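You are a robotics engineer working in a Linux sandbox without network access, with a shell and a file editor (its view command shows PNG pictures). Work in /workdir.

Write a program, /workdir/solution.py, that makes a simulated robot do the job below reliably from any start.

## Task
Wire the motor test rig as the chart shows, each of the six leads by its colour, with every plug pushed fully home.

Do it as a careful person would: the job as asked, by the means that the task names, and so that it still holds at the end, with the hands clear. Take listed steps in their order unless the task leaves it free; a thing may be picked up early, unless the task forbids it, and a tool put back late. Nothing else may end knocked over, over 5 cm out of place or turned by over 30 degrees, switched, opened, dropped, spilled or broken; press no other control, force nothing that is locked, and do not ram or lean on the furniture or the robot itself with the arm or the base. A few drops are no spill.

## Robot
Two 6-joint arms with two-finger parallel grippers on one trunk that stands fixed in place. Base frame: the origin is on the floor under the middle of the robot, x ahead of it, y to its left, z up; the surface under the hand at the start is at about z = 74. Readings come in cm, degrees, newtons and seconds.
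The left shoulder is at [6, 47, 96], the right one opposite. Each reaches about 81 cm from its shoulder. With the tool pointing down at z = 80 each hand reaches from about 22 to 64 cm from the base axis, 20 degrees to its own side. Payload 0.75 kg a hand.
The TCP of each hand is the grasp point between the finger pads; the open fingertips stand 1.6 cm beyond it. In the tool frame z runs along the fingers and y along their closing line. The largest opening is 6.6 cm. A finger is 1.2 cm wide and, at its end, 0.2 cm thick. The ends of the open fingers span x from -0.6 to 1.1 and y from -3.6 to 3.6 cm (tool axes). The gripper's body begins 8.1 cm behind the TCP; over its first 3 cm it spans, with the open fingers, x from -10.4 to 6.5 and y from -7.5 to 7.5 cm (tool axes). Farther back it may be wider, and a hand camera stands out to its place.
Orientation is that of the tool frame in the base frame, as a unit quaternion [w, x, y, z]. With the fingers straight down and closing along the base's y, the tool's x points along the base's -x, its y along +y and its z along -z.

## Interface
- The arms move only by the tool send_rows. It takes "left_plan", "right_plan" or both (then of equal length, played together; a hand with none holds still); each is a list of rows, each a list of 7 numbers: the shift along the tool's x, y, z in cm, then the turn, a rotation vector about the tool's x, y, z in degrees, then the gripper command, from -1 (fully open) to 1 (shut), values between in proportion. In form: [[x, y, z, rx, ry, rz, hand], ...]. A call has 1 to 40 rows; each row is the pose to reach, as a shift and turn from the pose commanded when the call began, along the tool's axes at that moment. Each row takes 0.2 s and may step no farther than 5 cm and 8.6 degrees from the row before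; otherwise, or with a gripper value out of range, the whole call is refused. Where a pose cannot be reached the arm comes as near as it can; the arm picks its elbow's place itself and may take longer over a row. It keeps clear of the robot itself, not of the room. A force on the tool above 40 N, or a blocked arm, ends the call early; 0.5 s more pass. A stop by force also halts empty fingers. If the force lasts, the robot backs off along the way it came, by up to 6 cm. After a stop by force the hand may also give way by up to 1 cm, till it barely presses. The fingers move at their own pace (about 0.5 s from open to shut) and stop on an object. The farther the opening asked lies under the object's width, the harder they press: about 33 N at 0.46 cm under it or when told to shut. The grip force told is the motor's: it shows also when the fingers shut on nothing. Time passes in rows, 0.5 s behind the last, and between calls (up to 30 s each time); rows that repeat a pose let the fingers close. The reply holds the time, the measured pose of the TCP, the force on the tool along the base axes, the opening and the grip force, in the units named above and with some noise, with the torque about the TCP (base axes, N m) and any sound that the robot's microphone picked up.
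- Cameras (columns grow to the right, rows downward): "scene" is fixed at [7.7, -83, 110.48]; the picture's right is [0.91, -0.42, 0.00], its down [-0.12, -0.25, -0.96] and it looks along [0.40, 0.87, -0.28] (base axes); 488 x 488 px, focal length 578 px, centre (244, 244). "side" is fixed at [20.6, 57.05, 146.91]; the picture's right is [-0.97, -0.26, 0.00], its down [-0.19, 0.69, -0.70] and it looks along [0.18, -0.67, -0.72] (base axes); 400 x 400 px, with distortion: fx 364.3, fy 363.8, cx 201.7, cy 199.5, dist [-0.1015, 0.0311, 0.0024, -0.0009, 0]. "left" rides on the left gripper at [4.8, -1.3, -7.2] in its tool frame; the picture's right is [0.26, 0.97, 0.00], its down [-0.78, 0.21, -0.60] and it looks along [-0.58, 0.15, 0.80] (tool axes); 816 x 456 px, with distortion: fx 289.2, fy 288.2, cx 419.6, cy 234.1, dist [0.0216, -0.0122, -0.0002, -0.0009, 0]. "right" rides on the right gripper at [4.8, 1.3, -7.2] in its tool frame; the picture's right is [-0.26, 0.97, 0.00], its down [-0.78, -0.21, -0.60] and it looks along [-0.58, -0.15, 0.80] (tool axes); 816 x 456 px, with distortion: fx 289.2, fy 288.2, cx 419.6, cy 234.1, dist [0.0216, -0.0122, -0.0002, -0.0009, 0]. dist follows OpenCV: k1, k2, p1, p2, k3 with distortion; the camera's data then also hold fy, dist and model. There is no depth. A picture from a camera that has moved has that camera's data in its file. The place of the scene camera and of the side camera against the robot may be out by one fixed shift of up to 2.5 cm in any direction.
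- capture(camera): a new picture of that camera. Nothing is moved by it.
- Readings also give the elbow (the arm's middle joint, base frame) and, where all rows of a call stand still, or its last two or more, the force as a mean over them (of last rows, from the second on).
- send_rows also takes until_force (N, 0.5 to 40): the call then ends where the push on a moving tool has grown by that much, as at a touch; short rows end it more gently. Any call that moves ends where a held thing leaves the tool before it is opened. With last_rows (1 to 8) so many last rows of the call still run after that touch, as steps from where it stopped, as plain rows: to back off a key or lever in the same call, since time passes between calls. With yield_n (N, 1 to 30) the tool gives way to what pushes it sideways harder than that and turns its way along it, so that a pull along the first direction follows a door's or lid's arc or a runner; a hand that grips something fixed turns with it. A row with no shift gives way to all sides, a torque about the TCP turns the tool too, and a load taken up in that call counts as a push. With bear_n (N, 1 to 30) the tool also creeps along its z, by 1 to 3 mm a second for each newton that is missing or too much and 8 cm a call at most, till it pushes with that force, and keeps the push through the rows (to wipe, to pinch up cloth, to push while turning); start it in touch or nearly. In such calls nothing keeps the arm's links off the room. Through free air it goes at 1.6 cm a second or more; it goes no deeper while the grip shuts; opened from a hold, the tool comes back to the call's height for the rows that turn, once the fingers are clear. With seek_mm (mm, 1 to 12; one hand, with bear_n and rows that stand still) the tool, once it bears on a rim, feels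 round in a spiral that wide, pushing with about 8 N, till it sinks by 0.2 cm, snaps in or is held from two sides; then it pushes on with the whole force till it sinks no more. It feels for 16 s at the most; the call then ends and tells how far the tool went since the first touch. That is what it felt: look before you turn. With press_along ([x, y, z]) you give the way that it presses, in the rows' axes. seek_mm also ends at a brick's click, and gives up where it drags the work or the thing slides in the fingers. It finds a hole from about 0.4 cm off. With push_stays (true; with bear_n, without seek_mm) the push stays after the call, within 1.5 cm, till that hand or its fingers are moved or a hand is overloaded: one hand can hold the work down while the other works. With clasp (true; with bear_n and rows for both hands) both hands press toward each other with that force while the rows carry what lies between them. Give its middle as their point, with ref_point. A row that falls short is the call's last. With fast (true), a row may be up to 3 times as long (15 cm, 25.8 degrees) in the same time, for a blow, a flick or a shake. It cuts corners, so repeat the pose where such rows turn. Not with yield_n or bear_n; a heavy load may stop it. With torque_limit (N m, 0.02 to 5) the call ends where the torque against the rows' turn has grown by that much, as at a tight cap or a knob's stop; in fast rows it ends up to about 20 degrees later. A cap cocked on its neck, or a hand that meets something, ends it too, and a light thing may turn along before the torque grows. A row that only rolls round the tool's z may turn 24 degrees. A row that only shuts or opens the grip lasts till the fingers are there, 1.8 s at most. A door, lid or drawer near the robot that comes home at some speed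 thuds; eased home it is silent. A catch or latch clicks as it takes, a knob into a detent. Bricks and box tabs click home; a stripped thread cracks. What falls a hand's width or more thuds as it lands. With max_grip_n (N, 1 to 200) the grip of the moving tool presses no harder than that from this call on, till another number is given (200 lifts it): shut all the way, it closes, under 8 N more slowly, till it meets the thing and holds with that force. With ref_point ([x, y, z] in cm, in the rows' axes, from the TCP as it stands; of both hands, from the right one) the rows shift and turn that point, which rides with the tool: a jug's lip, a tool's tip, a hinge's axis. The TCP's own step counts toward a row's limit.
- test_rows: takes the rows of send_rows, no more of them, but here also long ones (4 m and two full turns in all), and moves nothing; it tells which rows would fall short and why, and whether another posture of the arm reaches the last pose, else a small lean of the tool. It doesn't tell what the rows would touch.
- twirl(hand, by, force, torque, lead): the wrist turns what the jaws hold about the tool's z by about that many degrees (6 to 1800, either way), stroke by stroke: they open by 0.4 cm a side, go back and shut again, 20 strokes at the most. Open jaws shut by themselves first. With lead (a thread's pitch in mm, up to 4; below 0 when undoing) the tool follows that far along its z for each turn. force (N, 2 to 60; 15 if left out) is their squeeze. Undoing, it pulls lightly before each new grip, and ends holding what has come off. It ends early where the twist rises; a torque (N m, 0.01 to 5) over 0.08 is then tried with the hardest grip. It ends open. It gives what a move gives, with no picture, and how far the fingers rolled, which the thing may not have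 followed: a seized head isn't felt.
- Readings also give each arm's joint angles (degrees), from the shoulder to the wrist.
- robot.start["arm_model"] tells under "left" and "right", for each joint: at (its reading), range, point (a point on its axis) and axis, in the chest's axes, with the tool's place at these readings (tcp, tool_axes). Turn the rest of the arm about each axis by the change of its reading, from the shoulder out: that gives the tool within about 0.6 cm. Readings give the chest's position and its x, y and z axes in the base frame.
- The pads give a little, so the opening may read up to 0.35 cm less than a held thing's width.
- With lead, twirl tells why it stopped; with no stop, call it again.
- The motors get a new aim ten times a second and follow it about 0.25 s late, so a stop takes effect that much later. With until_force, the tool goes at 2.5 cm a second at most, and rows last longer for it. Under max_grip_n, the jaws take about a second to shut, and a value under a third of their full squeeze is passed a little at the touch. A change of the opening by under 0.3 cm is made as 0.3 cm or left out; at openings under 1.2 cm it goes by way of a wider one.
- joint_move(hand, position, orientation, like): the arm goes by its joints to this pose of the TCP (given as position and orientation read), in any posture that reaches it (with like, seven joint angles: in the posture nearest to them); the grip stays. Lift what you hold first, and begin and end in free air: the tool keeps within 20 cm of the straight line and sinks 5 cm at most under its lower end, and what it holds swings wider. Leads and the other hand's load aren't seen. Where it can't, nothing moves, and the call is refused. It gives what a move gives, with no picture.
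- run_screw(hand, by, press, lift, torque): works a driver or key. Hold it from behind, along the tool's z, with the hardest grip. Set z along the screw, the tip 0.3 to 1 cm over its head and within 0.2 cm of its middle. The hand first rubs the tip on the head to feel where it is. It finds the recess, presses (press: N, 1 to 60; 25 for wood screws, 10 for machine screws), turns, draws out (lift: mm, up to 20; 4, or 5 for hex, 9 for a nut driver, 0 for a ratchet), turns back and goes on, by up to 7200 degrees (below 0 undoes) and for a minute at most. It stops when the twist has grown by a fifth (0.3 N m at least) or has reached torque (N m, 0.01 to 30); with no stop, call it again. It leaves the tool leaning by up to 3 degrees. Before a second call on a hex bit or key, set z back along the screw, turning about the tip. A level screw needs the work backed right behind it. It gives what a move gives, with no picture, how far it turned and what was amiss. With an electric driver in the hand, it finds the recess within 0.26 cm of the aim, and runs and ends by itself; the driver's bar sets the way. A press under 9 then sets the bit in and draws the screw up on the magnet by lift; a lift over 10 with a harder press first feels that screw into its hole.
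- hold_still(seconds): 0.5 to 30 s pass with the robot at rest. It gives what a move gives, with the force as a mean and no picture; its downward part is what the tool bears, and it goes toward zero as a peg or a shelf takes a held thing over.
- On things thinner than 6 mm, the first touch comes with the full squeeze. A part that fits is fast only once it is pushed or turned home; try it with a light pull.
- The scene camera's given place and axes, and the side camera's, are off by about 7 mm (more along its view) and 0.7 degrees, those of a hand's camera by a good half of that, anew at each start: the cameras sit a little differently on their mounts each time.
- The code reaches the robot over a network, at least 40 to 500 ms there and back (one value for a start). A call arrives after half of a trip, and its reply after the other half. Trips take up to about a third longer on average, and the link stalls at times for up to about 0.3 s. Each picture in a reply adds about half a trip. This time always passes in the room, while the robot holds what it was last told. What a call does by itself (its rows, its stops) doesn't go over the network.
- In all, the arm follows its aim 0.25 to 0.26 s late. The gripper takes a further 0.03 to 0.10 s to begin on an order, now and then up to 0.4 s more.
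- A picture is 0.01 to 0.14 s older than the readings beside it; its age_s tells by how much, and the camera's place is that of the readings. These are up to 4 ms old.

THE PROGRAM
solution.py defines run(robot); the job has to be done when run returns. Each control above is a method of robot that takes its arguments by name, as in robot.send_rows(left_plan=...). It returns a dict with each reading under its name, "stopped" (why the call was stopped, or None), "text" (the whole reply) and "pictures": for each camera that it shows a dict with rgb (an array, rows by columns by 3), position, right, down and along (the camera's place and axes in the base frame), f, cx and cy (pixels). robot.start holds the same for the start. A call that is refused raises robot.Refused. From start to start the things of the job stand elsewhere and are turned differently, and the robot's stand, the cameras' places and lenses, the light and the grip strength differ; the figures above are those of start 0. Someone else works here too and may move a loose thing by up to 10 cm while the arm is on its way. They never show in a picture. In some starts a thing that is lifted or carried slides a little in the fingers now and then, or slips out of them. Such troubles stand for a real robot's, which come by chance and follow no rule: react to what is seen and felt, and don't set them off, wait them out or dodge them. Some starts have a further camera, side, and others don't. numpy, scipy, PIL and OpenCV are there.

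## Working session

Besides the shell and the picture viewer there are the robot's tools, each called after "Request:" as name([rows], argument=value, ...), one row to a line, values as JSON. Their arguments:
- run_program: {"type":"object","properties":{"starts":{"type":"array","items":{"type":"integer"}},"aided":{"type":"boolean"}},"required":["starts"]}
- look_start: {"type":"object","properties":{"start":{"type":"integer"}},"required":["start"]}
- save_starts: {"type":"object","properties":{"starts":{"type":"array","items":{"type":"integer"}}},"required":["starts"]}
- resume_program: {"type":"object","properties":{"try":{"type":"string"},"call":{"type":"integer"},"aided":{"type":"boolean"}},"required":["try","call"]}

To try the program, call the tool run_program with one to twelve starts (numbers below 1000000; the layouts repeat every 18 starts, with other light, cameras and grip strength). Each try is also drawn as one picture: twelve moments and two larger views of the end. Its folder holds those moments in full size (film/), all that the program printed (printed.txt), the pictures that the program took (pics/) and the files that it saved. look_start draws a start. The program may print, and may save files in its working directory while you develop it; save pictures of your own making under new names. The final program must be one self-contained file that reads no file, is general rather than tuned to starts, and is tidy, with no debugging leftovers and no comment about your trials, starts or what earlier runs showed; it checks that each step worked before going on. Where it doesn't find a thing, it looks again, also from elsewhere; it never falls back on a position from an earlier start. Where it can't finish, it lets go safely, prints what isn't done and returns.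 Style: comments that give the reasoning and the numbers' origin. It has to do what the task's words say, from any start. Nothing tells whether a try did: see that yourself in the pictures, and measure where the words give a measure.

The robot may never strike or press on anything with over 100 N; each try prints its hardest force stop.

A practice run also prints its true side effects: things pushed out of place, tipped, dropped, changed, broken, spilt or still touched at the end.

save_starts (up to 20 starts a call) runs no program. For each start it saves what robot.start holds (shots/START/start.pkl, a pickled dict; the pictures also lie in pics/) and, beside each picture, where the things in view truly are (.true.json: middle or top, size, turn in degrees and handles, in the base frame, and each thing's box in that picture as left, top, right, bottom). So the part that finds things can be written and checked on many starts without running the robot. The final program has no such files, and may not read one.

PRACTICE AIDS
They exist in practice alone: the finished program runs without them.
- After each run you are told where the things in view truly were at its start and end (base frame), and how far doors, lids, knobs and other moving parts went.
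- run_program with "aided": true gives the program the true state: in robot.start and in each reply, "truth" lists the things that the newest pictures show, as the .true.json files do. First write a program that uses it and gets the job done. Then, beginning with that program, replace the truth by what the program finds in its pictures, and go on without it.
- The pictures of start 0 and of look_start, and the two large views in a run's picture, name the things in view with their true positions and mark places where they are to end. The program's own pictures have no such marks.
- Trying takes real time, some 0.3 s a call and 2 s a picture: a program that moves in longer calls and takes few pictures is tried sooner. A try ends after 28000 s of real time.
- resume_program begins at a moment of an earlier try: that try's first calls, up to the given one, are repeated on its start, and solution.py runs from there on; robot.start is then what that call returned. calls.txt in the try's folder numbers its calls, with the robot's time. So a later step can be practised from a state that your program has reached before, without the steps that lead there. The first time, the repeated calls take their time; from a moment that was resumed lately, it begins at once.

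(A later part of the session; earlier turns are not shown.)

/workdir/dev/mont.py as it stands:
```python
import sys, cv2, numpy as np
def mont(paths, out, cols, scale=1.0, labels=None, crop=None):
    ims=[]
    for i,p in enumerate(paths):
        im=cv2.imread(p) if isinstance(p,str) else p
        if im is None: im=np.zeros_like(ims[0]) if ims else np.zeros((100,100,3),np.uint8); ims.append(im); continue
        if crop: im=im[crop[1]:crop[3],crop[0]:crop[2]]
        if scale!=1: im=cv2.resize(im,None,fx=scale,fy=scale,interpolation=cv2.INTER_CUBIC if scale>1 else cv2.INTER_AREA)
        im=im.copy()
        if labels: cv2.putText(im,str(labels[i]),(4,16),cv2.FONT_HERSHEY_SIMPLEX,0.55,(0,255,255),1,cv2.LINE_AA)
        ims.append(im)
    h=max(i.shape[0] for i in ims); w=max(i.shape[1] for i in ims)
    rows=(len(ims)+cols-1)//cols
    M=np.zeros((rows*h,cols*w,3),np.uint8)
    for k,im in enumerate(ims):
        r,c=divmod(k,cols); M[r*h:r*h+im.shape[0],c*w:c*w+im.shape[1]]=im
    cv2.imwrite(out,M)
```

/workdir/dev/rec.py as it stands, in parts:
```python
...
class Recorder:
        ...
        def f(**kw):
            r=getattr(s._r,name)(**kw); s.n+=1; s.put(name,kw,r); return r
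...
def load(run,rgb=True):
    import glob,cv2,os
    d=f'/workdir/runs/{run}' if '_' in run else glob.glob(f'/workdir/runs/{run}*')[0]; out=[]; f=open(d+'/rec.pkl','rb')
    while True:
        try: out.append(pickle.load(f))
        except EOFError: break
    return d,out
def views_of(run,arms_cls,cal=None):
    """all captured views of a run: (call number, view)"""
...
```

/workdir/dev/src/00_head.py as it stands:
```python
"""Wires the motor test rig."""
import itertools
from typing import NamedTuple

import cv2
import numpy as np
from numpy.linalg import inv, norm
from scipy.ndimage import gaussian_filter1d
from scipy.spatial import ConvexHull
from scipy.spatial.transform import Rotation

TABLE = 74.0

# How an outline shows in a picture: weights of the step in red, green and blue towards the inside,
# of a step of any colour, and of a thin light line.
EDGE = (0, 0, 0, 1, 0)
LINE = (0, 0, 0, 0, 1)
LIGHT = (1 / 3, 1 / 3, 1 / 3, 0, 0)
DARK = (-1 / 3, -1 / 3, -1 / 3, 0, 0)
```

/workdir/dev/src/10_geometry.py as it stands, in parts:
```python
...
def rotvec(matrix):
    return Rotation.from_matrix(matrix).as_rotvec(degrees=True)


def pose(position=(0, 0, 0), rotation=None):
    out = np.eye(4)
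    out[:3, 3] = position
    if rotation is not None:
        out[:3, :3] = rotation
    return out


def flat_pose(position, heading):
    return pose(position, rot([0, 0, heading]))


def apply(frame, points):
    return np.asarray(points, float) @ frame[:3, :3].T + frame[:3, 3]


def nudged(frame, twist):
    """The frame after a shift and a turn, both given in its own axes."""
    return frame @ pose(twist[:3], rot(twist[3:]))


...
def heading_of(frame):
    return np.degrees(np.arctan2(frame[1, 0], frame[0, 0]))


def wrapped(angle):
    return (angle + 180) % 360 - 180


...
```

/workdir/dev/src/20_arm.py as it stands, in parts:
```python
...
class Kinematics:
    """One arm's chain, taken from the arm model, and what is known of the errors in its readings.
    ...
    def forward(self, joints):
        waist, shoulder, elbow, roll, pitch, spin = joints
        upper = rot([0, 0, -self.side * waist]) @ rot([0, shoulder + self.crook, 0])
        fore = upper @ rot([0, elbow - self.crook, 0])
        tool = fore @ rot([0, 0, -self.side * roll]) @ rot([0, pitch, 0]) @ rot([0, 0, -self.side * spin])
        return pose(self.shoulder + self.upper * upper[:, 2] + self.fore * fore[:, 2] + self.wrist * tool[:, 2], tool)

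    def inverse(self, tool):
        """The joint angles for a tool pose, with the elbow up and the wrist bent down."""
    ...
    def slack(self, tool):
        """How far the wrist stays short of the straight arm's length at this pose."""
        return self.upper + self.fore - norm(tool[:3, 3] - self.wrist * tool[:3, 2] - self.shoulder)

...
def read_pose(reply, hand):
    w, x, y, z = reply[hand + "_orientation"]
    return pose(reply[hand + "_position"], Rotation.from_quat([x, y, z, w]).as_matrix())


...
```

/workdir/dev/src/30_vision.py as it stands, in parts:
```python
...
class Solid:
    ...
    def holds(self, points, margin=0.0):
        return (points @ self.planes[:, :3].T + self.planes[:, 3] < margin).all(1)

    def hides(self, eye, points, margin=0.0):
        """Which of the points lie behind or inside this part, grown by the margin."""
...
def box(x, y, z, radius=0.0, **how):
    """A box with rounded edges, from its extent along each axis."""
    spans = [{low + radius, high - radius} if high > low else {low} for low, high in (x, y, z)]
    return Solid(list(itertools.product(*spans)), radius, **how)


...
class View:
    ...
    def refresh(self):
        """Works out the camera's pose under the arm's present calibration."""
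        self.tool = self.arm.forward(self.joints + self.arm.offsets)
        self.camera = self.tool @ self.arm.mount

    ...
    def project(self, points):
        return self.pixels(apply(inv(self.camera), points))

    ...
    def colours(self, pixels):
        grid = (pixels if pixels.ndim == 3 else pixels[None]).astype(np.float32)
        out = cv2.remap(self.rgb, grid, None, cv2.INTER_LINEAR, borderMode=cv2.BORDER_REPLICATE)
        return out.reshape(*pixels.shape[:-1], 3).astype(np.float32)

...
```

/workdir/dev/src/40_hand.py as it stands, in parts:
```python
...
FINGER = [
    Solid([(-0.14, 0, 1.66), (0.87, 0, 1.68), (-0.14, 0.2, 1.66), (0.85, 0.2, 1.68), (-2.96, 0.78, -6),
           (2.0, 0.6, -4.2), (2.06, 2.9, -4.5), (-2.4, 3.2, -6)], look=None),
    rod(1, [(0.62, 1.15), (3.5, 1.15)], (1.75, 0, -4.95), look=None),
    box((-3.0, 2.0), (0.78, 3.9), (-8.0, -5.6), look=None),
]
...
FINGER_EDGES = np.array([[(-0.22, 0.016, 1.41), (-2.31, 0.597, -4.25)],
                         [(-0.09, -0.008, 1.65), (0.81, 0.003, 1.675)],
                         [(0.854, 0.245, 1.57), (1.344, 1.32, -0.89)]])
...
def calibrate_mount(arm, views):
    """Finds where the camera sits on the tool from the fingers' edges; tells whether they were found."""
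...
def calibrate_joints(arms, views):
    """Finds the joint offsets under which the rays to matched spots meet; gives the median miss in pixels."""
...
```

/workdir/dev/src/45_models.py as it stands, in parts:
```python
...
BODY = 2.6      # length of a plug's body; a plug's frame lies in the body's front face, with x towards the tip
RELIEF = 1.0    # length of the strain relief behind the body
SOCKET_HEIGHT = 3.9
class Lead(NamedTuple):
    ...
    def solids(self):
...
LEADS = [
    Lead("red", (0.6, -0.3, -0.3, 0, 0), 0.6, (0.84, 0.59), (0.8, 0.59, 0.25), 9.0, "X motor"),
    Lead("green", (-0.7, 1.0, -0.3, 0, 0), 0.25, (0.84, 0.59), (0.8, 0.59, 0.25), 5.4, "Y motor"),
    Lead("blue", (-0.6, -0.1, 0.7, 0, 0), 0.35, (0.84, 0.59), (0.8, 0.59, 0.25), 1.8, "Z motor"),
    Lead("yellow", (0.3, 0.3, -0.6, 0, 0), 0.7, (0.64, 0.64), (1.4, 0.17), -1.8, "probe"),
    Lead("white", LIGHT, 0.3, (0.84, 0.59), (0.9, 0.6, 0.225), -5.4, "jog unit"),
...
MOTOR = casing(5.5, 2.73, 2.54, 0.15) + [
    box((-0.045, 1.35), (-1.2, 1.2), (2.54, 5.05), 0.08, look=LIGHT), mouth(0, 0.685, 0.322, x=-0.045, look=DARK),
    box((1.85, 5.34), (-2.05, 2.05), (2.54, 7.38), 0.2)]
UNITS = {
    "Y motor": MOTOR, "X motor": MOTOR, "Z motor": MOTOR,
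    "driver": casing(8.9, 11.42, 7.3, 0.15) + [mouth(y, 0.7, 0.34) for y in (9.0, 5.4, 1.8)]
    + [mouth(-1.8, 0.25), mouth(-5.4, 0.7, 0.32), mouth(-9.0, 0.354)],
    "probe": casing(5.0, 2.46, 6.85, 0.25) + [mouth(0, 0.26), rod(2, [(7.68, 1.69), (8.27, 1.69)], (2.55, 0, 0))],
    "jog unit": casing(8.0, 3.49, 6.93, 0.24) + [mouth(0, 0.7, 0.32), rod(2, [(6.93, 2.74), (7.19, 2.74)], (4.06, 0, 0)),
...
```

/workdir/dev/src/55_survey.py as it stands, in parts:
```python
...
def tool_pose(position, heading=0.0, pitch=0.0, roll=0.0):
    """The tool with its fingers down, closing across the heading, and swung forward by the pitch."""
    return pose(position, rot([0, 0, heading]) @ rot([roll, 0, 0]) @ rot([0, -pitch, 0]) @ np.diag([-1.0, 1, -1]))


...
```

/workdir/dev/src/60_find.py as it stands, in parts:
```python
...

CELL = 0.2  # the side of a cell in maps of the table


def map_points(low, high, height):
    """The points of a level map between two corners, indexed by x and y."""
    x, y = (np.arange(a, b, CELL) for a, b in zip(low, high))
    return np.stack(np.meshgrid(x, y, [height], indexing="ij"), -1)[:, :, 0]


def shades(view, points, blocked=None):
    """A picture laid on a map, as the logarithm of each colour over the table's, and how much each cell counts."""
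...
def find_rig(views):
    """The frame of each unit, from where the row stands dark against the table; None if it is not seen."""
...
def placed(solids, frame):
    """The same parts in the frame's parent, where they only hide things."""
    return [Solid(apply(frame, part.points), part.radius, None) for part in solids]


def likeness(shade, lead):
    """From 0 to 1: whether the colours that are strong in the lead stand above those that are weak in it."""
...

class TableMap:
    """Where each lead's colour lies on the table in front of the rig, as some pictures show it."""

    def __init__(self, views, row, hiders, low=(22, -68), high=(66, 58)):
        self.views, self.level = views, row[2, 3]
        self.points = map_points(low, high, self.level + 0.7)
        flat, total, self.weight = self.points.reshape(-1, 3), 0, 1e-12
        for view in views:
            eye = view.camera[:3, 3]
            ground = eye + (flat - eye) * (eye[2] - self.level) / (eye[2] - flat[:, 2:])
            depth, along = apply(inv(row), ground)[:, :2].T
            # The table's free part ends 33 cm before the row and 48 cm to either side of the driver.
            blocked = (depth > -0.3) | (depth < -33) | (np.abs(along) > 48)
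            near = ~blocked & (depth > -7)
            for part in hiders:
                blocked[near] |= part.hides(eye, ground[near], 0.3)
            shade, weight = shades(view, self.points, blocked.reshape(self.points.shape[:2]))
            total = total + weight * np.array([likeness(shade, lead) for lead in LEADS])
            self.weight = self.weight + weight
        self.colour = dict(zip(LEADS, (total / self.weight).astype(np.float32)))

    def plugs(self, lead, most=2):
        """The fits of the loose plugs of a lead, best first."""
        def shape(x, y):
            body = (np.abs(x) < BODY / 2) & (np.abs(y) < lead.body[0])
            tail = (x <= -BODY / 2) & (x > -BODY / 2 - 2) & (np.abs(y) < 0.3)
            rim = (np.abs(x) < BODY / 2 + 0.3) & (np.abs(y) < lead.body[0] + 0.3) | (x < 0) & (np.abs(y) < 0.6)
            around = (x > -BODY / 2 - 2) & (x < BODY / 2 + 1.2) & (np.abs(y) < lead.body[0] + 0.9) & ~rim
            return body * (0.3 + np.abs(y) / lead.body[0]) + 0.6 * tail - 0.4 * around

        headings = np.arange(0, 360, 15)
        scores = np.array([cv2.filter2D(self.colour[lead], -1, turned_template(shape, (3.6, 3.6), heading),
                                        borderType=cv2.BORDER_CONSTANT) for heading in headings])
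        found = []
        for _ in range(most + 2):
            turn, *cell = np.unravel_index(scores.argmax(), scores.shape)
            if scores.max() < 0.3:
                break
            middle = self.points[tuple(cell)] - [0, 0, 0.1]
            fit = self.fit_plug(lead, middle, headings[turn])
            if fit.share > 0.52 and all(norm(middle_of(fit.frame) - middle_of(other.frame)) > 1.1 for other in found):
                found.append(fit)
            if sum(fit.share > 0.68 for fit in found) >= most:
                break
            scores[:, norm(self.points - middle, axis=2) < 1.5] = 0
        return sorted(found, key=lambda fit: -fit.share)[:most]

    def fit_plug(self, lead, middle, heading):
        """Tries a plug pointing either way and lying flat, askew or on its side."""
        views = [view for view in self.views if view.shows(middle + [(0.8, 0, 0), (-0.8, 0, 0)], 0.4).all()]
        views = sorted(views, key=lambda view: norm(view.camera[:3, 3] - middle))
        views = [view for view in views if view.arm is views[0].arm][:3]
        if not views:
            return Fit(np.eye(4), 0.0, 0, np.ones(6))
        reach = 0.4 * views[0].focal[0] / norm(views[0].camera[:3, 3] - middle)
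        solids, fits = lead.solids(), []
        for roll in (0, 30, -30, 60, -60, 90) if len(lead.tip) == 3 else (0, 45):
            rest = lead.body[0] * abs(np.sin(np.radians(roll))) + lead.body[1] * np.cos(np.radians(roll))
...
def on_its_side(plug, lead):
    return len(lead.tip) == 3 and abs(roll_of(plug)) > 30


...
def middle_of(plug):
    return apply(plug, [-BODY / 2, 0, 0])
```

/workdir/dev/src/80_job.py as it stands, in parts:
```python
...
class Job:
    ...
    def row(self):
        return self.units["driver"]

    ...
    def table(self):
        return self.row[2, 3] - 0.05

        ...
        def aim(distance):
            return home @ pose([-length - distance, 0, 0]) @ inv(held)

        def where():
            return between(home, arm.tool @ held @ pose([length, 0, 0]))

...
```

View /workdir/v/a.png

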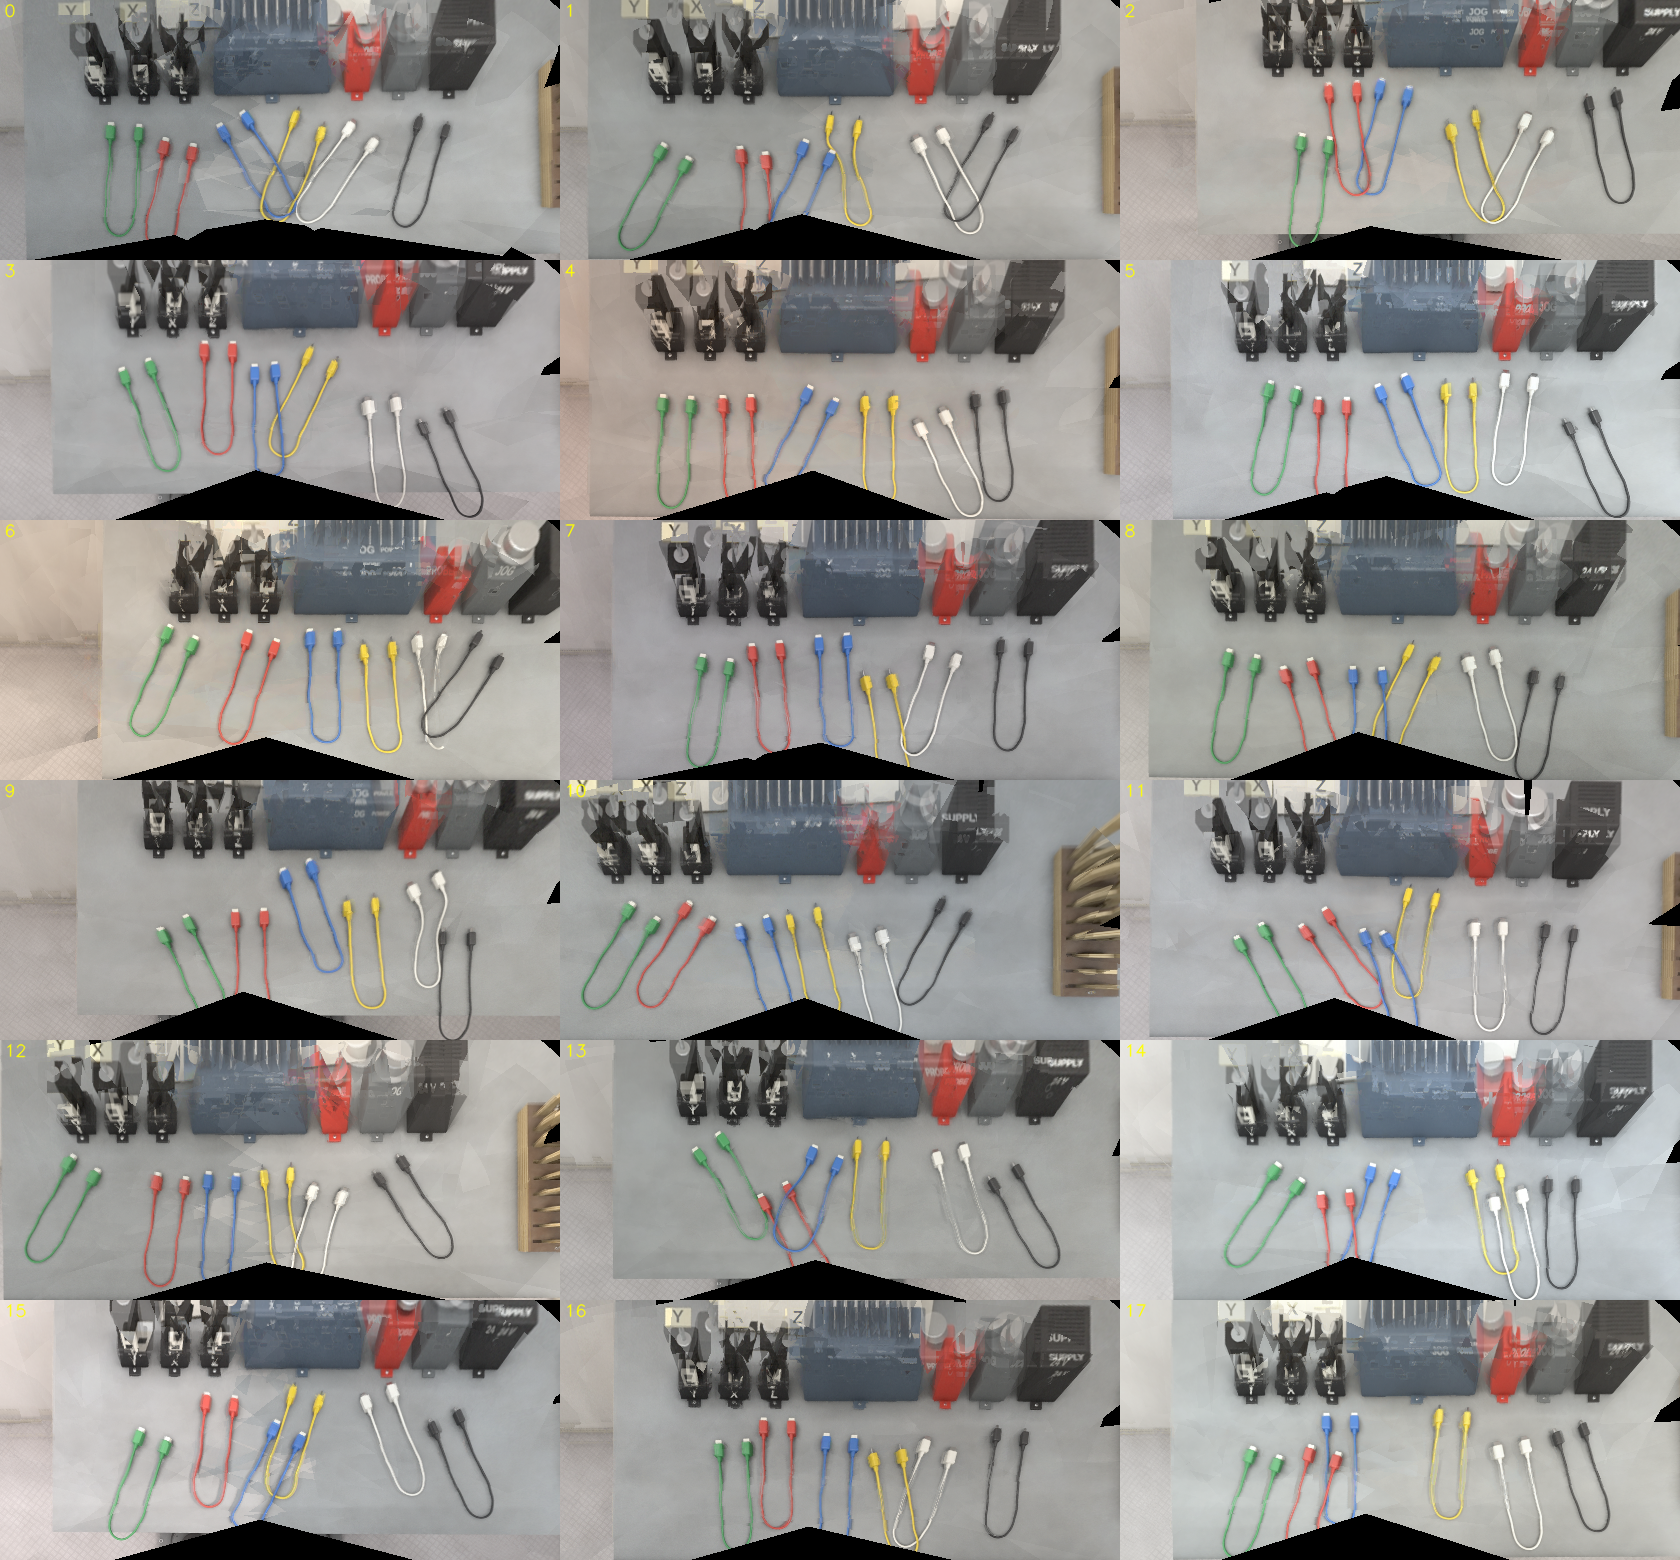

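```bash
cd /workdir/dev; python - <<'E'
from rec import load
d,L=load('010')
for n in (75,76,103,104,167,168):
    name,kw,r=L[n]
    print(n,name,{k:v for k,v in kw.items() if 'plan' not in k}); 
    print('   ',[l for l in r['text'].split('\n') if not any(w in l for w in ('joint','elbow','chest','orientation','torque','gripper','pics','position'))])
E
sed -n 72,79p /workdir/runs/010_start0/calls.txt
```

```text
75 send_rows {'until_force': 9}
    ['time_s: 112.5', 'left_wrist_force: [4.9, -3.9, -3.9]', 'left_finger_gap: 1.63', 'right_wrist_force: [-0.4, 0.0, -0.2]', 'right_finger_gap: 6.6', "stopped in row 6 (left hand): the force on the tool changed by as much as was asked; the commanded pose now lies on the row's line, as far along as the tool got"]
76 send_rows {'bear_n': 28, 'seek_mm': 3, 'press_along': [np.float64(-0.8636517890269344), np.float64(-0.00074392779527469), np.float64(0.5040883195254683)]}
    ['time_s: 125.5', 'left_wrist_force: [-0.9, -0.2, 5.5]', 'left_mean force: [-13.25, 4.53, 3.69]', 'left_finger_gap: 1.6', 'right_wrist_force: [0.3, -0.3, -0.8]', 'right_mean force: [0.4, 0.06, -0.23]', 'right_finger_gap: 6.6', 'the left tool went since the first touch: [0.72, 0.11, 0.14]', 'heard: snap', 'stops so far: 1, the hardest at 40 N', 'stopped in row 3 (left hand): the force on the tool passed its limit at 40 N (the readings are from after the stop); the commanded pose is now the measured one']
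103 send_rows {'bear_n': 28, 'seek_mm': 3, 'press_along': [np.float64(-0.8244764576155316), np.float64(0.003915813013865756), np.float64(0.5658827062618056)]}
    ['time_s: 174.8', 'left_wrist_force: [-0.3, -0.4, 0.5]', 'left_mean force: [1.61, -0.56, -0.33]', 'left_finger_gap: 6.6', 'right_wrist_force: [-3.3, -2.5, 3.9]', 'right_mean force: [-13.51, -1.41, 3.78]', 'right_finger_gap: 1.6', 'the right tool went since the first touch: [0.88, -0.74, 0.19]', 'heard: snap', 'stops so far: 1, the hardest at 40 N', 'stopped in row 3 (right hand): it sank and bears again, or is held from two sides; the commanded pose is now the measured one']
104 send_rows {}
    ['time_s: 175.9', 'left_wrist_force: [0.0, 0.3, 0.0]', 'left_mean force: [-0.46, 0.2, -0.23]', 'left_finger_gap: 6.6', 'right_wrist_force: [-2.7, -3.2, 0.0]', 'right_mean force: [-2.76, -2.73, 1.8]', 'right_finger_gap: 2.58', 'stops so far: 1, the hardest at 40 N']
167 send_rows {'until_force': 9}
    ['time_s: 253.0', 'left_wrist_force: [-0.3, 0.7, -0.1]', 'left_finger_gap: 1.72', 'right_wrist_force: [0.3, 0.2, -0.2]', 'right_finger_gap: 6.6', 'stops so far: 1, the hardest at 40 N', "stopped in row 1 (left hand): the force on the tool changed by as much as was asked; the commanded pose now lies on the row's line, as far along as the tool got"]
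168 send_rows {'bear_n': 28, 'seek_mm': 3, 'press_along': [np.float64(-0.9055207370422582), np.float64(-0.03012518531697429), np.float64(0.42323122285112996)]}
    ['time_s: 261.9', 'left_wrist_force: [-23.4, 18.0, 1.9]', 'left_mean force: [-14.58, 10.89, 1.06]', 'left_finger_gap: 1.72', 'right_wrist_force: [-0.1, 0.7, 0.4]', 'right_mean force: [-0.07, 0.01, 0.01]', 'right_finger_gap: 6.6', 'the left tool went since the first touch: [0.23, 0.11, -0.64]', 'stops so far: 1, the hardest at 40 N']
72 108.6 s send_rows
73 109.5 s send_rows
74 110.4 s send_rows
75 112.5 s send_rows
76 125.5 s send_rows
77 126.4 s send_rows
78 126.6 s capture
79 127.7 s send_rows
```

```bash
cd /workdir/dev; export OMP_NUM_THREADS=1; cat > kp0.py <<'E'
from lib import *
import rec
d,L=rec.load('010'); start=L[0][2]
def jac(arm,q):
    T=arm.forward(q); J=[]
    for k in range(6):
        dq=np.zeros(6); dq[k]=0.01; U=arm.forward(q+dq)
        J.append(np.r_[(U[:3,3]-T[:3,3])/100, np.radians(rotvec(U[:3,:3]@T[:3,:3].T))]/np.radians(0.01))
    return np.array(J).T
for h in ('left','right'):
    arm=Kinematics(h,start); cmd=read_pose(start,h); D=[]
    for n,(name,kw,r) in enumerate(L):
        if name!='send_rows' or h+'_plan' not in kw: continue
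        cmd=nudged(cmd,kw[h+'_plan'][-1][:6])
        if r['stopped'] or 'bear_n' in kw:
            cmd=read_pose(r,h); continue
        q=arm.inverse(read_pose(r,h)); dq=wrapped(arm.inverse(cmd)-q)
        tau=-jac(arm,q).T@np.r_[r[h+'_wrist_force'],r[h+'_ft_torque']]
        D.append(np.r_[dq,tau])
    D=np.array(D)
    for k in range(6):
        a,b=np.polyfit(np.radians(D[:,k]),D[:,6+k],1); print(h,k,len(D),'kp',round(a,1),'bias',round(b,2),'corr',round(np.corrcoef(D[:,k],D[:,6+k])[0,1],2),'dq sd',D[:,k].std().round(2),'tau sd',D[:,6+k].std().round(2))
E
python kp0.py
```

```text
left 0 78 kp 66.8 bias -0.19 corr 0.83 dq sd 0.64 tau sd 0.89
left 1 78 kp 63.9 bias -0.13 corr 0.59 dq sd 0.91 tau sd 1.73
left 2 78 kp 121.9 bias 0.17 corr 0.8 dq sd 0.78 tau sd 2.08
left 3 78 kp 2.3 bias 0.01 corr 0.16 dq sd 0.63 tau sd 0.16
left 4 78 kp 25.9 bias -0.34 corr 0.15 dq sd 0.43 tau sd 1.28
left 5 78 kp 0.8 bias -0.03 corr 0.17 dq sd 0.61 tau sd 0.05
right 0 30 kp 21.5 bias 0.13 corr 0.16 dq sd 0.24 tau sd 0.55
right 1 30 kp 68.2 bias 0.11 corr 0.77 dq sd 0.69 tau sd 1.06
right 2 30 kp 117.4 bias -0.78 corr 0.61 dq sd 0.41 tau sd 1.38
right 3 30 kp -1.9 bias -0.06 corr -0.05 dq sd 0.3 tau sd 0.19
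right 4 30 kp 51.2 bias -0.37 corr 0.42 dq sd 0.43 tau sd 0.92
right 5 30 kp -1.1 bias 0.0 corr -0.22 dq sd 0.39 tau sd 0.03
```

```bash
cd /workdir/dev; export OMP_NUM_THREADS=1; sed -i "s/            cmd=read_pose(r,h); continue/            break/" kp0.py; cat >> kp0.py <<'E'
    print(D[5:12])
E
python kp0.py
```

```text
left 0 32 kp 43.5 bias -0.09 corr 0.29 dq sd 0.2 tau sd 0.54
left 1 32 kp 35.6 bias 0.01 corr 0.56 dq sd 0.89 tau sd 0.98
left 2 32 kp 129.6 bias -0.43 corr 0.71 dq sd 0.5 tau sd 1.58
left 3 32 kp 2.5 bias -0.01 corr 0.12 dq sd 0.48 tau sd 0.18
left 4 32 kp -48.7 bias -0.17 corr -0.22 dq sd 0.29 tau sd 1.1
left 5 32 kp -2.5 bias -0.0 corr -0.37 dq sd 0.35 tau sd 0.04
[[ 0.25  0.63 -0.41 -0.25 -0.1   0.13 -0.05 -0.33 -1.88  0.21 -1.05 -0.02]
 [ 0.21  0.44  0.61 -0.93 -0.55  0.26 -0.14  1.25  1.05  0.03  0.15 -0.04]
 [ 0.11  0.52 -0.46 -0.43  0.07  0.31  0.81 -0.11 -1.87 -0.38 -1.21 -0.04]
 [-0.24  0.41 -0.36  0.11 -0.06 -0.17 -0.05 -0.2  -2.02  0.17 -1.34  0.04]
 [ 0.16  0.55 -0.62 -0.2   0.48 -0.13  0.86 -0.01 -1.47 -0.28 -1.13 -0.05]
 [-0.19 -1.29 -0.68  0.03  0.31  0.03  0.26 -2.04 -0.98 -0.02  0.04  0.03]
 [ 0.22 -0.73 -0.65 -0.9   0.34  0.17 -0.06 -0.82 -0.41 -0.14  0.49 -0.02]]
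right 0 26 kp 41.6 bias 0.2 corr 0.26 dq sd 0.2 tau sd 0.56
right 1 26 kp 69.4 bias 0.14 corr 0.77 dq sd 0.68 tau sd 1.06
right 2 26 kp 130.2 bias -0.99 corr 0.72 dq sd 0.42 tau sd 1.32
right 3 26 kp -2.4 bias -0.06 corr -0.06 dq sd 0.31 tau sd 0.2
right 4 26 kp 14.1 bias -0.54 corr 0.11 dq sd 0.35 tau sd 0.79
right 5 26 kp -2.0 bias -0.0 corr -0.35 dq sd 0.34 tau sd 0.03
[[ 0.07  0.56  0.67 -0.35 -0.53  0.21 -0.07  1.29  1.11  0.11  0.02 -0.05]
 [ 0.16  0.3  -0.25  0.17  0.17  0.01  0.14 -0.29 -1.59  0.26 -0.84 -0.02]
 [ 0.19  0.09  0.8  -0.23 -0.46  0.09  0.11  1.21  1.14  0.13  0.15 -0.05]
 [ 0.08  0.13 -0.15  0.04  0.18  0.36  0.99  0.11 -1.66 -0.25 -1.13 -0.  ]
 [-0.07  0.23 -0.29  0.18  0.16 -0.18 -0.17 -0.96 -2.26  0.13 -1.16  0.  ]
 [ 0.21  0.27 -0.29 -0.02  0.16  0.32  0.9  -0.46 -2.22 -0.45 -1.39 -0.02]
 [-0.08 -1.51 -0.44  0.38  0.24 -0.35 -0.07 -2.42 -1.36 -0.17 -0.07  0.01]]
```

```bash
cd /workdir/dev; cp -r src src_old1; python - <<'E'
import re
s=open('src/60_find.py').read()
old=s[s.index('class TableMap:'):s.index('    def plugs(self')]
new='''class TableMap:
    """Where each lead's colour lies on the table in front of the rig, as some pictures show it."""

    def __init__(self, views, row, hiders):
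        self.views, self.level = views, row[2, 3]
        sides = [view.camera[1, 3] for view in views]
        self.points = map_points((row[0, 3] - 34, min(sides) - 24), (row[0, 3] + 4, max(sides) + 24), self.level + 0.7)
        flat, total, self.weight = self.points.reshape(-1, 3), 0, 1e-12
        for view in views:
            eye = view.camera[:3, 3]
            ground = eye + (flat - eye) * (eye[2] - self.level) / (eye[2] - flat[:, 2:])
            depth, along = apply(inv(row), ground)[:, :2].T
            # The table's free part ends 33 cm before the row and 50 cm to either side of the driver.
            blocked = (depth > -0.3) | (depth < -33) | (np.abs(along) > 50)
            near = ~blocked & (depth > -7)
            for part in hiders:
                blocked[near] |= part.hides(eye, ground[near], 0.3)
            shade, weight = shades(view, self.points, blocked.reshape(self.points.shape[:2]))
            # Contact shadows pass for the black lead; only what is darker still counts as being in the way.
            darkest = ((-shade.max(2) - 0.65) / 0.25).clip(0, 1)
            total = total + weight * np.array([likeness(shade, lead) for lead in LEADS] + [darkest])
            self.weight = self.weight + weight
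        *colours, darkest = (total / self.weight).astype(np.float32)
        self.colour = dict(zip(LEADS, colours))
        self.solid = {lead: np.minimum(darkest, colour) if lead.look == DARK else colour
                      for lead, colour in self.colour.items()}

    def at(self, layer, points):
        cells = (points[..., :2] - self.points[0, 0, :2]) / CELL
        return map_coordinates(layer, np.moveaxis(cells, -1, 0), order=1)

    def covered(self, frame, x, y, leads=LEADS, unseen=0.0):
        """How many square cm of a rectangle in a level frame the leads cover."""
        points = apply(frame, map_points((x[0], y[0]), (x[1] + 1e-6, y[1] + 1e-6), 0))
        taken = np.max([self.at(self.solid[lead], points) for lead in leads], axis=0)
        return np.where(self.at(self.weight, points) > 1e-9, taken, unseen).sum() * CELL ** 2

    def trace(self, lead, plug):
        """Follows the cable back from a plug; gives level frames along it, STRIDE apart and facing the plug."""
        frames = [flat_pose(apply(plug, [-BODY - RELIEF / 2, 0, 0]), heading_of(plug))]
        probe = np.array([[(-back, side, 0) for back in np.arange(0.3, 1.6, 0.2)] for side in (0, 0.45, -0.45)])
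        while len(frames) < 16:
            turned = [frames[-1] @ flat_pose((0, 0, 0), turn) for turn in (0, 4, -4, 8, -8, 13, -13, 19, -19, 26, -26)]
            match = [self.at(self.colour[lead], apply(frame, probe)).mean(1) @ [1, -0.4, -0.4] for frame in turned]
            if max(match) < 0.25:
                break
            frames.append(turned[np.argmax(match)] @ pose([-STRIDE, 0, 0]))
        return frames

'''
s=s.replace(old,new).replace("CELL = 0.2  # the side of a cell in maps of the table","CELL = 0.2    # the side of a cell in maps of the table\nSTRIDE = 0.5  # the step in which a cable is followed")
open('src/60_find.py','w').write(s)
s=open('src/00_head.py').read().replace("import gaussian_filter1d","import gaussian_filter1d, map_coordinates")
open('src/00_head.py','w').write(s)
E
cat > ob0.py <<'E'
# offline: the solid maps of run 010's top-down views
from lib import *
import rec,time
arms,V=rec.views_of('010',Kinematics)
for a in arms.values(): calibrate_mount(a,[v for v in V if v.arm is a][:4])
calibrate_joints(list(arms.values()),V[:22])
for v in V: v.refresh()
units=find_rig(V[:22]); pickle.dump(({h:(a.offsets,a.mount) for h,a in arms.items()},units),open('cache/r010.pkl','wb'))
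print([(k,v.call,v.camera[:3,3].round()) for k,v in enumerate(V) if k>=22 and v.camera[2,3]>93])
E
export OMP_NUM_THREADS=1; python ob0.py
```

```text
[(22, 49, array([36.,  3., 96.])), (30, 82, array([34.,  3., 97.])), (38, 110, array([37., 13., 97.])), (46, 138, array([36., 10., 97.]))]
```

```bash
cd /workdir/dev; cat > src/70_plan.py <<'E'
# ------------------------------------------------------------------ planning

# The gripper's body with the camera, from the robot's description.
PALM = box((-10.4, 7.0), (-7.5, 7.5), (-12, -8.1), look=None)


class Socket(NamedTuple):
    lead: Lead
    unit: str

    def frame(self, units):
        """Where the plug's frame lies once it is home."""
        if self.unit == "driver":
            return units[self.unit] @ pose([0, self.lead.port, SOCKET_HEIGHT])
        return units[self.unit] @ pose([-0.045 if UNITS[self.unit] is MOTOR else 0, 0, SOCKET_HEIGHT])


SOCKETS = [Socket(lead, name) for lead in LEADS for name in ("driver", lead.device)]


def fingertips(pitch):
    """The tool in a level frame that lies between the pads, at the height of their lowest corner."""
    axes = tool_pose((0, 0, 0), 0, pitch)[:3, :3]
    lowest = min((axes @ [x, 0, 1.67])[2] for x in (-0.14, 0.86))
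    return pose([-(axes @ [0.35, 0, 1.2])[0], 0, -lowest], axes)


def hold(pitch, back=1.45):
    """The tool in a plug's frame, with the fingertips 4 mm below its axis and that far behind its front."""
    return pose([-back, 0, -0.4]) @ fingertips(pitch)


def raised(frame, by):
    return pose([0, 0, by]) @ frame


def within_reach(arm, tool):
    """Whether the arm gets there short of being straight, and clear of the wrist's singular posture."""
    joints = arm.inverse(tool)
    return (arm.slack(tool) > 1.8 and joints[4] > 16 and abs(joints[3]) < 110
            and (joints > arm.limits[:, 0] + 12).all() and (joints < arm.limits[:, 1] - 12).all())


def clear_of_rig(tool, row, gap):
    """Whether the hand stays before the units or above them, and short of the chart behind them."""
    edge = np.linspace(FINGER_EDGES[0, 0], FINGER_EDGES[0, 1], 8)
    finger = np.vstack([edge, FINGER[0].points, FINGER[2].points]) + [0, gap / 2, 0]
    depth, _, height = apply(inv(row) @ tool, np.vstack([PALM.points, finger, finger * [1, -1, 1]])).T
    # The casings are up to 7.4 cm high; set back by a centimetre, knobs and flags reach 10.5 cm.
    return bool(((depth < -0.15) | (height > 7.8) & (depth < 0.9) | (height > 11.5) & (depth < 8.5)).all())


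def touches(tool, gap, points, margin):
    local = apply(inv(tool), points)
    mirrored = np.c_[local[:, 0], np.abs(local[:, 1]) - gap / 2, local[:, 2]]
    return PALM.holds(local, margin).any() or any(part.holds(mirrored, margin).any() for part in FINGER)


class Grasp(NamedTuple):
    """A place at which to take a loose plug, by its body or by the cable behind it."""
    lead: Lead
    plug: np.ndarray
    back: float       # how far behind the plug's front
    site: np.ndarray  # the frame of the fingertips there
    opening: float
    risk: float       # how many square cm of other leads lie under or between the fingertips
    covered: bool     # whether another lead lies across it farther forward

    @property
    def by_body(self):
        return self.back < BODY


class Way(NamedTuple):
    """Takes a plug to a socket, or to a spot on the table if one is given."""
    cost: float
    grasp: Grasp
    arm: Arm
    pitch: float
    socket: Socket
    spot: np.ndarray = None


class Bench:
    """What is known of the rig and the leads, and what can be done with them."""

    def __init__(self, arms, units):
        self.arms, self.units, self.row = arms, units, units["driver"]
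        self.table = self.row[2, 3] - 0.05  # the casings' rounded feet make the fit end this much too high
        self.loose, self.plugged, self.map = {}, set(), None
        self.failed, self.chance = [], np.random.default_rng(0)

    def open_sockets(self, lead):
        return [socket for socket in SOCKETS if socket.lead is lead and socket not in self.plugged]

    def plugged_parts(self, but=None):
        return [part for socket in SOCKETS if socket in self.plugged and socket != but
                for part in placed(socket.lead.solids(), socket.frame(self.units))]

    def chart(self, views):
        tabs = [part for name, frame in self.units.items() for part in placed(UNITS[name][1:2], frame)]
        self.map = TableMap(views, raised(self.row, -0.05), tabs + self.plugged_parts())

    def doubt(self, lead):
        """A random extra cost that grows with the failures, so that the next attempt is a different one."""
        return 3 * self.chance.random() * sum(grasp.lead is lead for grasp in self.failed)

    def grasps(self, lead, plug):
        middle, others = middle_of(plug), [other for other in LEADS if other is not lead]
        # Level whatever the plug's roll, as the jaws square it up, and 2 mm above the table.
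        level = flat_pose([*middle[:2], max(self.table + 0.2, middle[2] - 0.6)], heading_of(plug))
        places = [(back, level @ pose([BODY / 2 - back, 0, 0]), lead.body[0], spare)
                  for back in (1.45, 1.0, 2.0) for spare in (0.5, 0.3)]
        # The cable is only 4 mm thick, so for it the fingertips go down on to the table.
        places += [(BODY + RELIEF / 2 + k * STRIDE, raised(frame, self.table - frame[2, 3]), 0.4 if k < 2 else 0.2, 0.45)
                   for k, frame in enumerate(self.map.trace(lead, plug))]
        for back, site, half, spare in places:
            if BODY < back < BODY + RELIEF:
                continue
            # The pads are 1.5 cm long where they meet a plug, and a fingertip is 2 mm thick.
            outer = half + spare + 0.35
            risk = self.map.covered(site, (-0.9, 0.9), (-outer, outer), others)
            risk += sum(self.map.covered(site, (-0.9, 0.9), sides, [lead])
                        for sides in ((half + 0.5, outer), (-outer, -half - 0.5)))
            risk += 0.3 * sum(abs(grasp.back - back) < 0.3 and norm(grasp.plug[:3, 3] - plug[:3, 3]) < 1
                              for grasp in self.failed)
            covered = self.map.covered(level, (BODY / 2 + 0.9 - back, BODY / 2 + 0.4), (-1, 1), others) > 0.7
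            yield Grasp(lead, plug, back, site, 2 * (half + spare), risk, covered)

    def can_reach(self, arm, tool, gap):
        taken = np.array([apply(socket.frame(self.units), [-back, 0, 0]) for socket in self.plugged
                          for back in (0.7, 2, 3.3)]).reshape(-1, 3)
        return (within_reach(arm, tool) and within_reach(arm, raised(tool, 8)) and clear_of_rig(tool, self.row, gap)
                and not touches(tool, gap, taken, 0.8))

    def givers(self, socket, back=1.45):
        """The (cost, arm, pitch) with which a socket can be entered; a nearly straight arm is hard to aim."""
        tools = [(arm, pitch, socket.frame(self.units) @ hold(pitch, back)) for arm in self.arms
                 for pitch in range(10, 50, 5)]
        return [(abs(pitch - 30) / 5 + max(0, 8 - arm.slack(tool)), arm, pitch) for arm, pitch, tool in tools
                if within_reach(arm, tool) and clear_of_rig(tool, self.row, 2.7)]

    def direct(self, grasps, socket):
        """The best way for a plug straight to a socket, or None."""
        ways = [Way(cost + 4 * abs(grasp.back - 1.45) + 30 * grasp.risk - 5 * grasp.opening + self.doubt(socket.lead),
                    grasp, arm, pitch, socket)
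                for grasp in grasps if grasp.by_body and grasp.risk < 0.12 and not on_its_side(grasp.plug, grasp.lead)
                for cost, arm, pitch in self.givers(socket, grasp.back)
                if self.can_reach(arm, grasp.site @ fingertips(pitch), grasp.opening)]
        return min(ways, key=lambda way: way.cost, default=None)

    def spots(self, plug, socket):
        """Places on the table from which a plug could go straight to the socket, the nearest and barest first."""
        lead, givers = socket.lead, self.givers(socket)
        anchors = [other.frame(self.units)[:3, 3] for other in self.plugged if other.lead is lead]
        spots = [flat_pose([*apply(self.row, [depth, along, 0])[:2], self.table + lead.body[1]], heading_of(self.row))
                 for depth in np.arange(-6, -20, -1.5) for along in np.arange(-42, 42.1, 1.0)]
        # The cable is 40 cm long and needs some of that for its bends.
        costs = [(norm(spot[:3, 3] - plug[:3, 3]) + 0.25 * norm(spot[:3, 3] - socket.frame(self.units)[:3, 3])
                  + 6 * self.map.covered(spot, (-BODY - 1, 1), (-2, 2), unseen=0.15)
                  + 1.5 * self.map.covered(spot, (-BODY - 3, 2.5), (-3, 3), unseen=0.15) + self.doubt(lead), spot)
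                 for spot in spots if all(norm(spot[:3, 3] - anchor) < 31 for anchor in anchors)]
        for cost, spot in sorted(costs, key=lambda pair: pair[0]):
            # The cable may turn the plug and pull it aside a little when it is let go.
            astray = [spot @ flat_pose([0, 1.5 * side, 0], 15 * turn) for side in (1, -1) for turn in (1, -1)]
            if all(any(self.can_reach(arm, frame @ hold(pitch), 2.7) for _, arm, pitch in givers) for frame in astray):
                yield cost, spot

    def staging(self, grasps, socket):
        """The best way for a plug to a spot from which it can go on to the socket, or None."""
        def demerit(grasp):
            return 40 * grasp.risk + (abs(grasp.back - 1.45) - grasp.opening if grasp.by_body else grasp.back)

        for grasp in sorted(grasps, key=demerit):
            takers = [(arm, pitch) for pitch in ((20, 10, 30, 0, 40) if grasp.by_body else (10, 0, 20, 30, 40))
                      for arm in self.arms if self.can_reach(arm, grasp.site @ fingertips(pitch), grasp.opening)]
            for cost, spot in itertools.islice(self.spots(grasp.plug, socket), 60 if takers else 0):
                for arm, pitch in takers:
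                    if self.can_reach(arm, spot @ hold(pitch, grasp.back), grasp.opening):
                        return Way(cost + demerit(grasp), grasp, arm, pitch, socket, spot)
        return None

    def next_way(self, lead):
        """What to do next with a lead: straight into a socket if possible, and with its two plugs going the nearer ways."""
        sockets, plugs = self.open_sockets(lead), self.loose[lead]
        grasps = [list(self.grasps(lead, plug)) for plug in plugs]

        def carry(k, socket):
            pairs = [(plugs[k], socket)] + list(zip(plugs[:k] + plugs[k + 1:], set(sockets) - {socket}))
            return sum(norm(plug[:3, 3] - goal.frame(self.units)[:3, 3]) ** 2 for plug, goal in pairs) / 20

        pairs = list(itertools.product(range(len(plugs)), sockets))
        for plan in (self.direct, self.staging):
            ways = [way._replace(cost=way.cost + carry(k, socket)) for k, socket in pairs
                    for way in [plan(grasps[k], socket)] if way]
            if ways:
                return min(ways, key=lambda way: way.cost)
        return None
E
cat > ob1.py <<'E'
from lib import *
import rec,time
def show(b,items,crop=None,k=4):
    M=b.map; v=M.views[-1]
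    im=v.colours(v.project(M.points.reshape(-1,3)).reshape(*M.points.shape[:2],2)); im=(255*(im/255)**0.7)[...,::-1]*(M.weight>1e-9)[...,None]
    cols=np.array([(0,0,255),(0,255,0),(255,0,0),(0,255,255),(255,255,255),(255,0,255)],float)
    so=sum(M.solid[l][...,None]*c for l,c in zip(LEADS,cols)).clip(0,255)
    out=[]
    for a in (im,so):
        a=cv2.resize(a.astype(np.uint8),None,fx=k,fy=k,interpolation=cv2.INTER_LINEAR)
        for g in items:
            P=apply(g.site,[[0,-g.opening/2,0],[0,g.opening/2,0]]); uv=(((P[:,:2]-M.points[0,0,:2])/CELL+.5)*k)[:,::-1].round().astype(int)
            cv2.line(a,tuple(map(int,uv[0])),tuple(map(int,uv[1])),(0,200,0) if g.risk<0.12 else (0,128,255),1)
        out.append(a[::-1,::-1])
    return out
if __name__=='__main__':
    cal,units=pickle.load(open('cache/r010.pkl','rb'))
    arms,V=rec.views_of('010',Kinematics,cal)
    b=Bench(list(arms.values()),units); ims=[]
    for k,lead,pl in ((38,LEADS[0],SOCKETS[4:6]),(46,LEADS[0],SOCKETS[4:6]+SOCKETS[1:2])):
        b.plugged=set(pl); t=time.time(); b.chart([V[k]]); t1=time.time()
        G=[]
        for l in LEADS[:2]+LEADS[3:5]:
            b.loose[l]=[f.frame for f in b.map.plugs(l,len(b.open_sockets(l)))]
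            for p in b.loose[l]:
                g=list(b.grasps(l,p)); G+=g; print(l.name,middle_of(p),[round(float(x.risk),2) for x in g],[int(x.covered) for x in g][:8])
        t2=time.time(); w=b.next_way(lead); print(round(t1-t,2),round(t2-t1,2),round(time.time()-t2,2),w.cost,w.grasp.back,w.arm.hand,w.pitch,w.socket.unit,None if w.spot is None else w.spot[:3,3])
        ims+=show(b,G,k=3)
    mont(ims,'/workdir/v/a.png',2)
E
export OMP_NUM_THREADS=1; python ob1.py
```

```text
red [40.44 17.23 74.39] [0.0, 0.0, 0.0, 0.0, 0.0, 0.0, 0.0, 0.0, 0.0, 0.0, 0.0, 0.0, 0.0, 0.0, 0.0, 0.0, 0.0, 0.0, 0.0, 0.0, 0.0] [0, 0, 0, 0, 0, 0, 0, 0]
red [39.27 11.72 74.41] [0.9, 0.78, 0.97, 0.93, 0.66, 0.53, 0.0, 0.0, 0.0, 0.0, 0.0, 0.0, 0.0, 0.0, 0.0, 0.0, 0.0, 0.0, 0.0] [0, 0, 0, 0, 1, 1, 1, 1]
0.07 0.63 0.06 1.6096348375888887 1.45 left 30 X motor None
red [39.57 11.52 74.4 ] [1.07, 0.97, 1.29, 1.21, 0.75, 0.65, 0.0, 0.0, 0.0, 0.0, 0.0, 0.0, 0.0, 0.0, 0.0, 0.0, 0.0, 0.0, 0.0, 0.0, 0.0] [0, 0, 0, 0, 1, 1, 1, 1]
0.07 0.45 0.29 21.855763772169993 3.6 left 10 driver [42.44 16.58 74.46]
```

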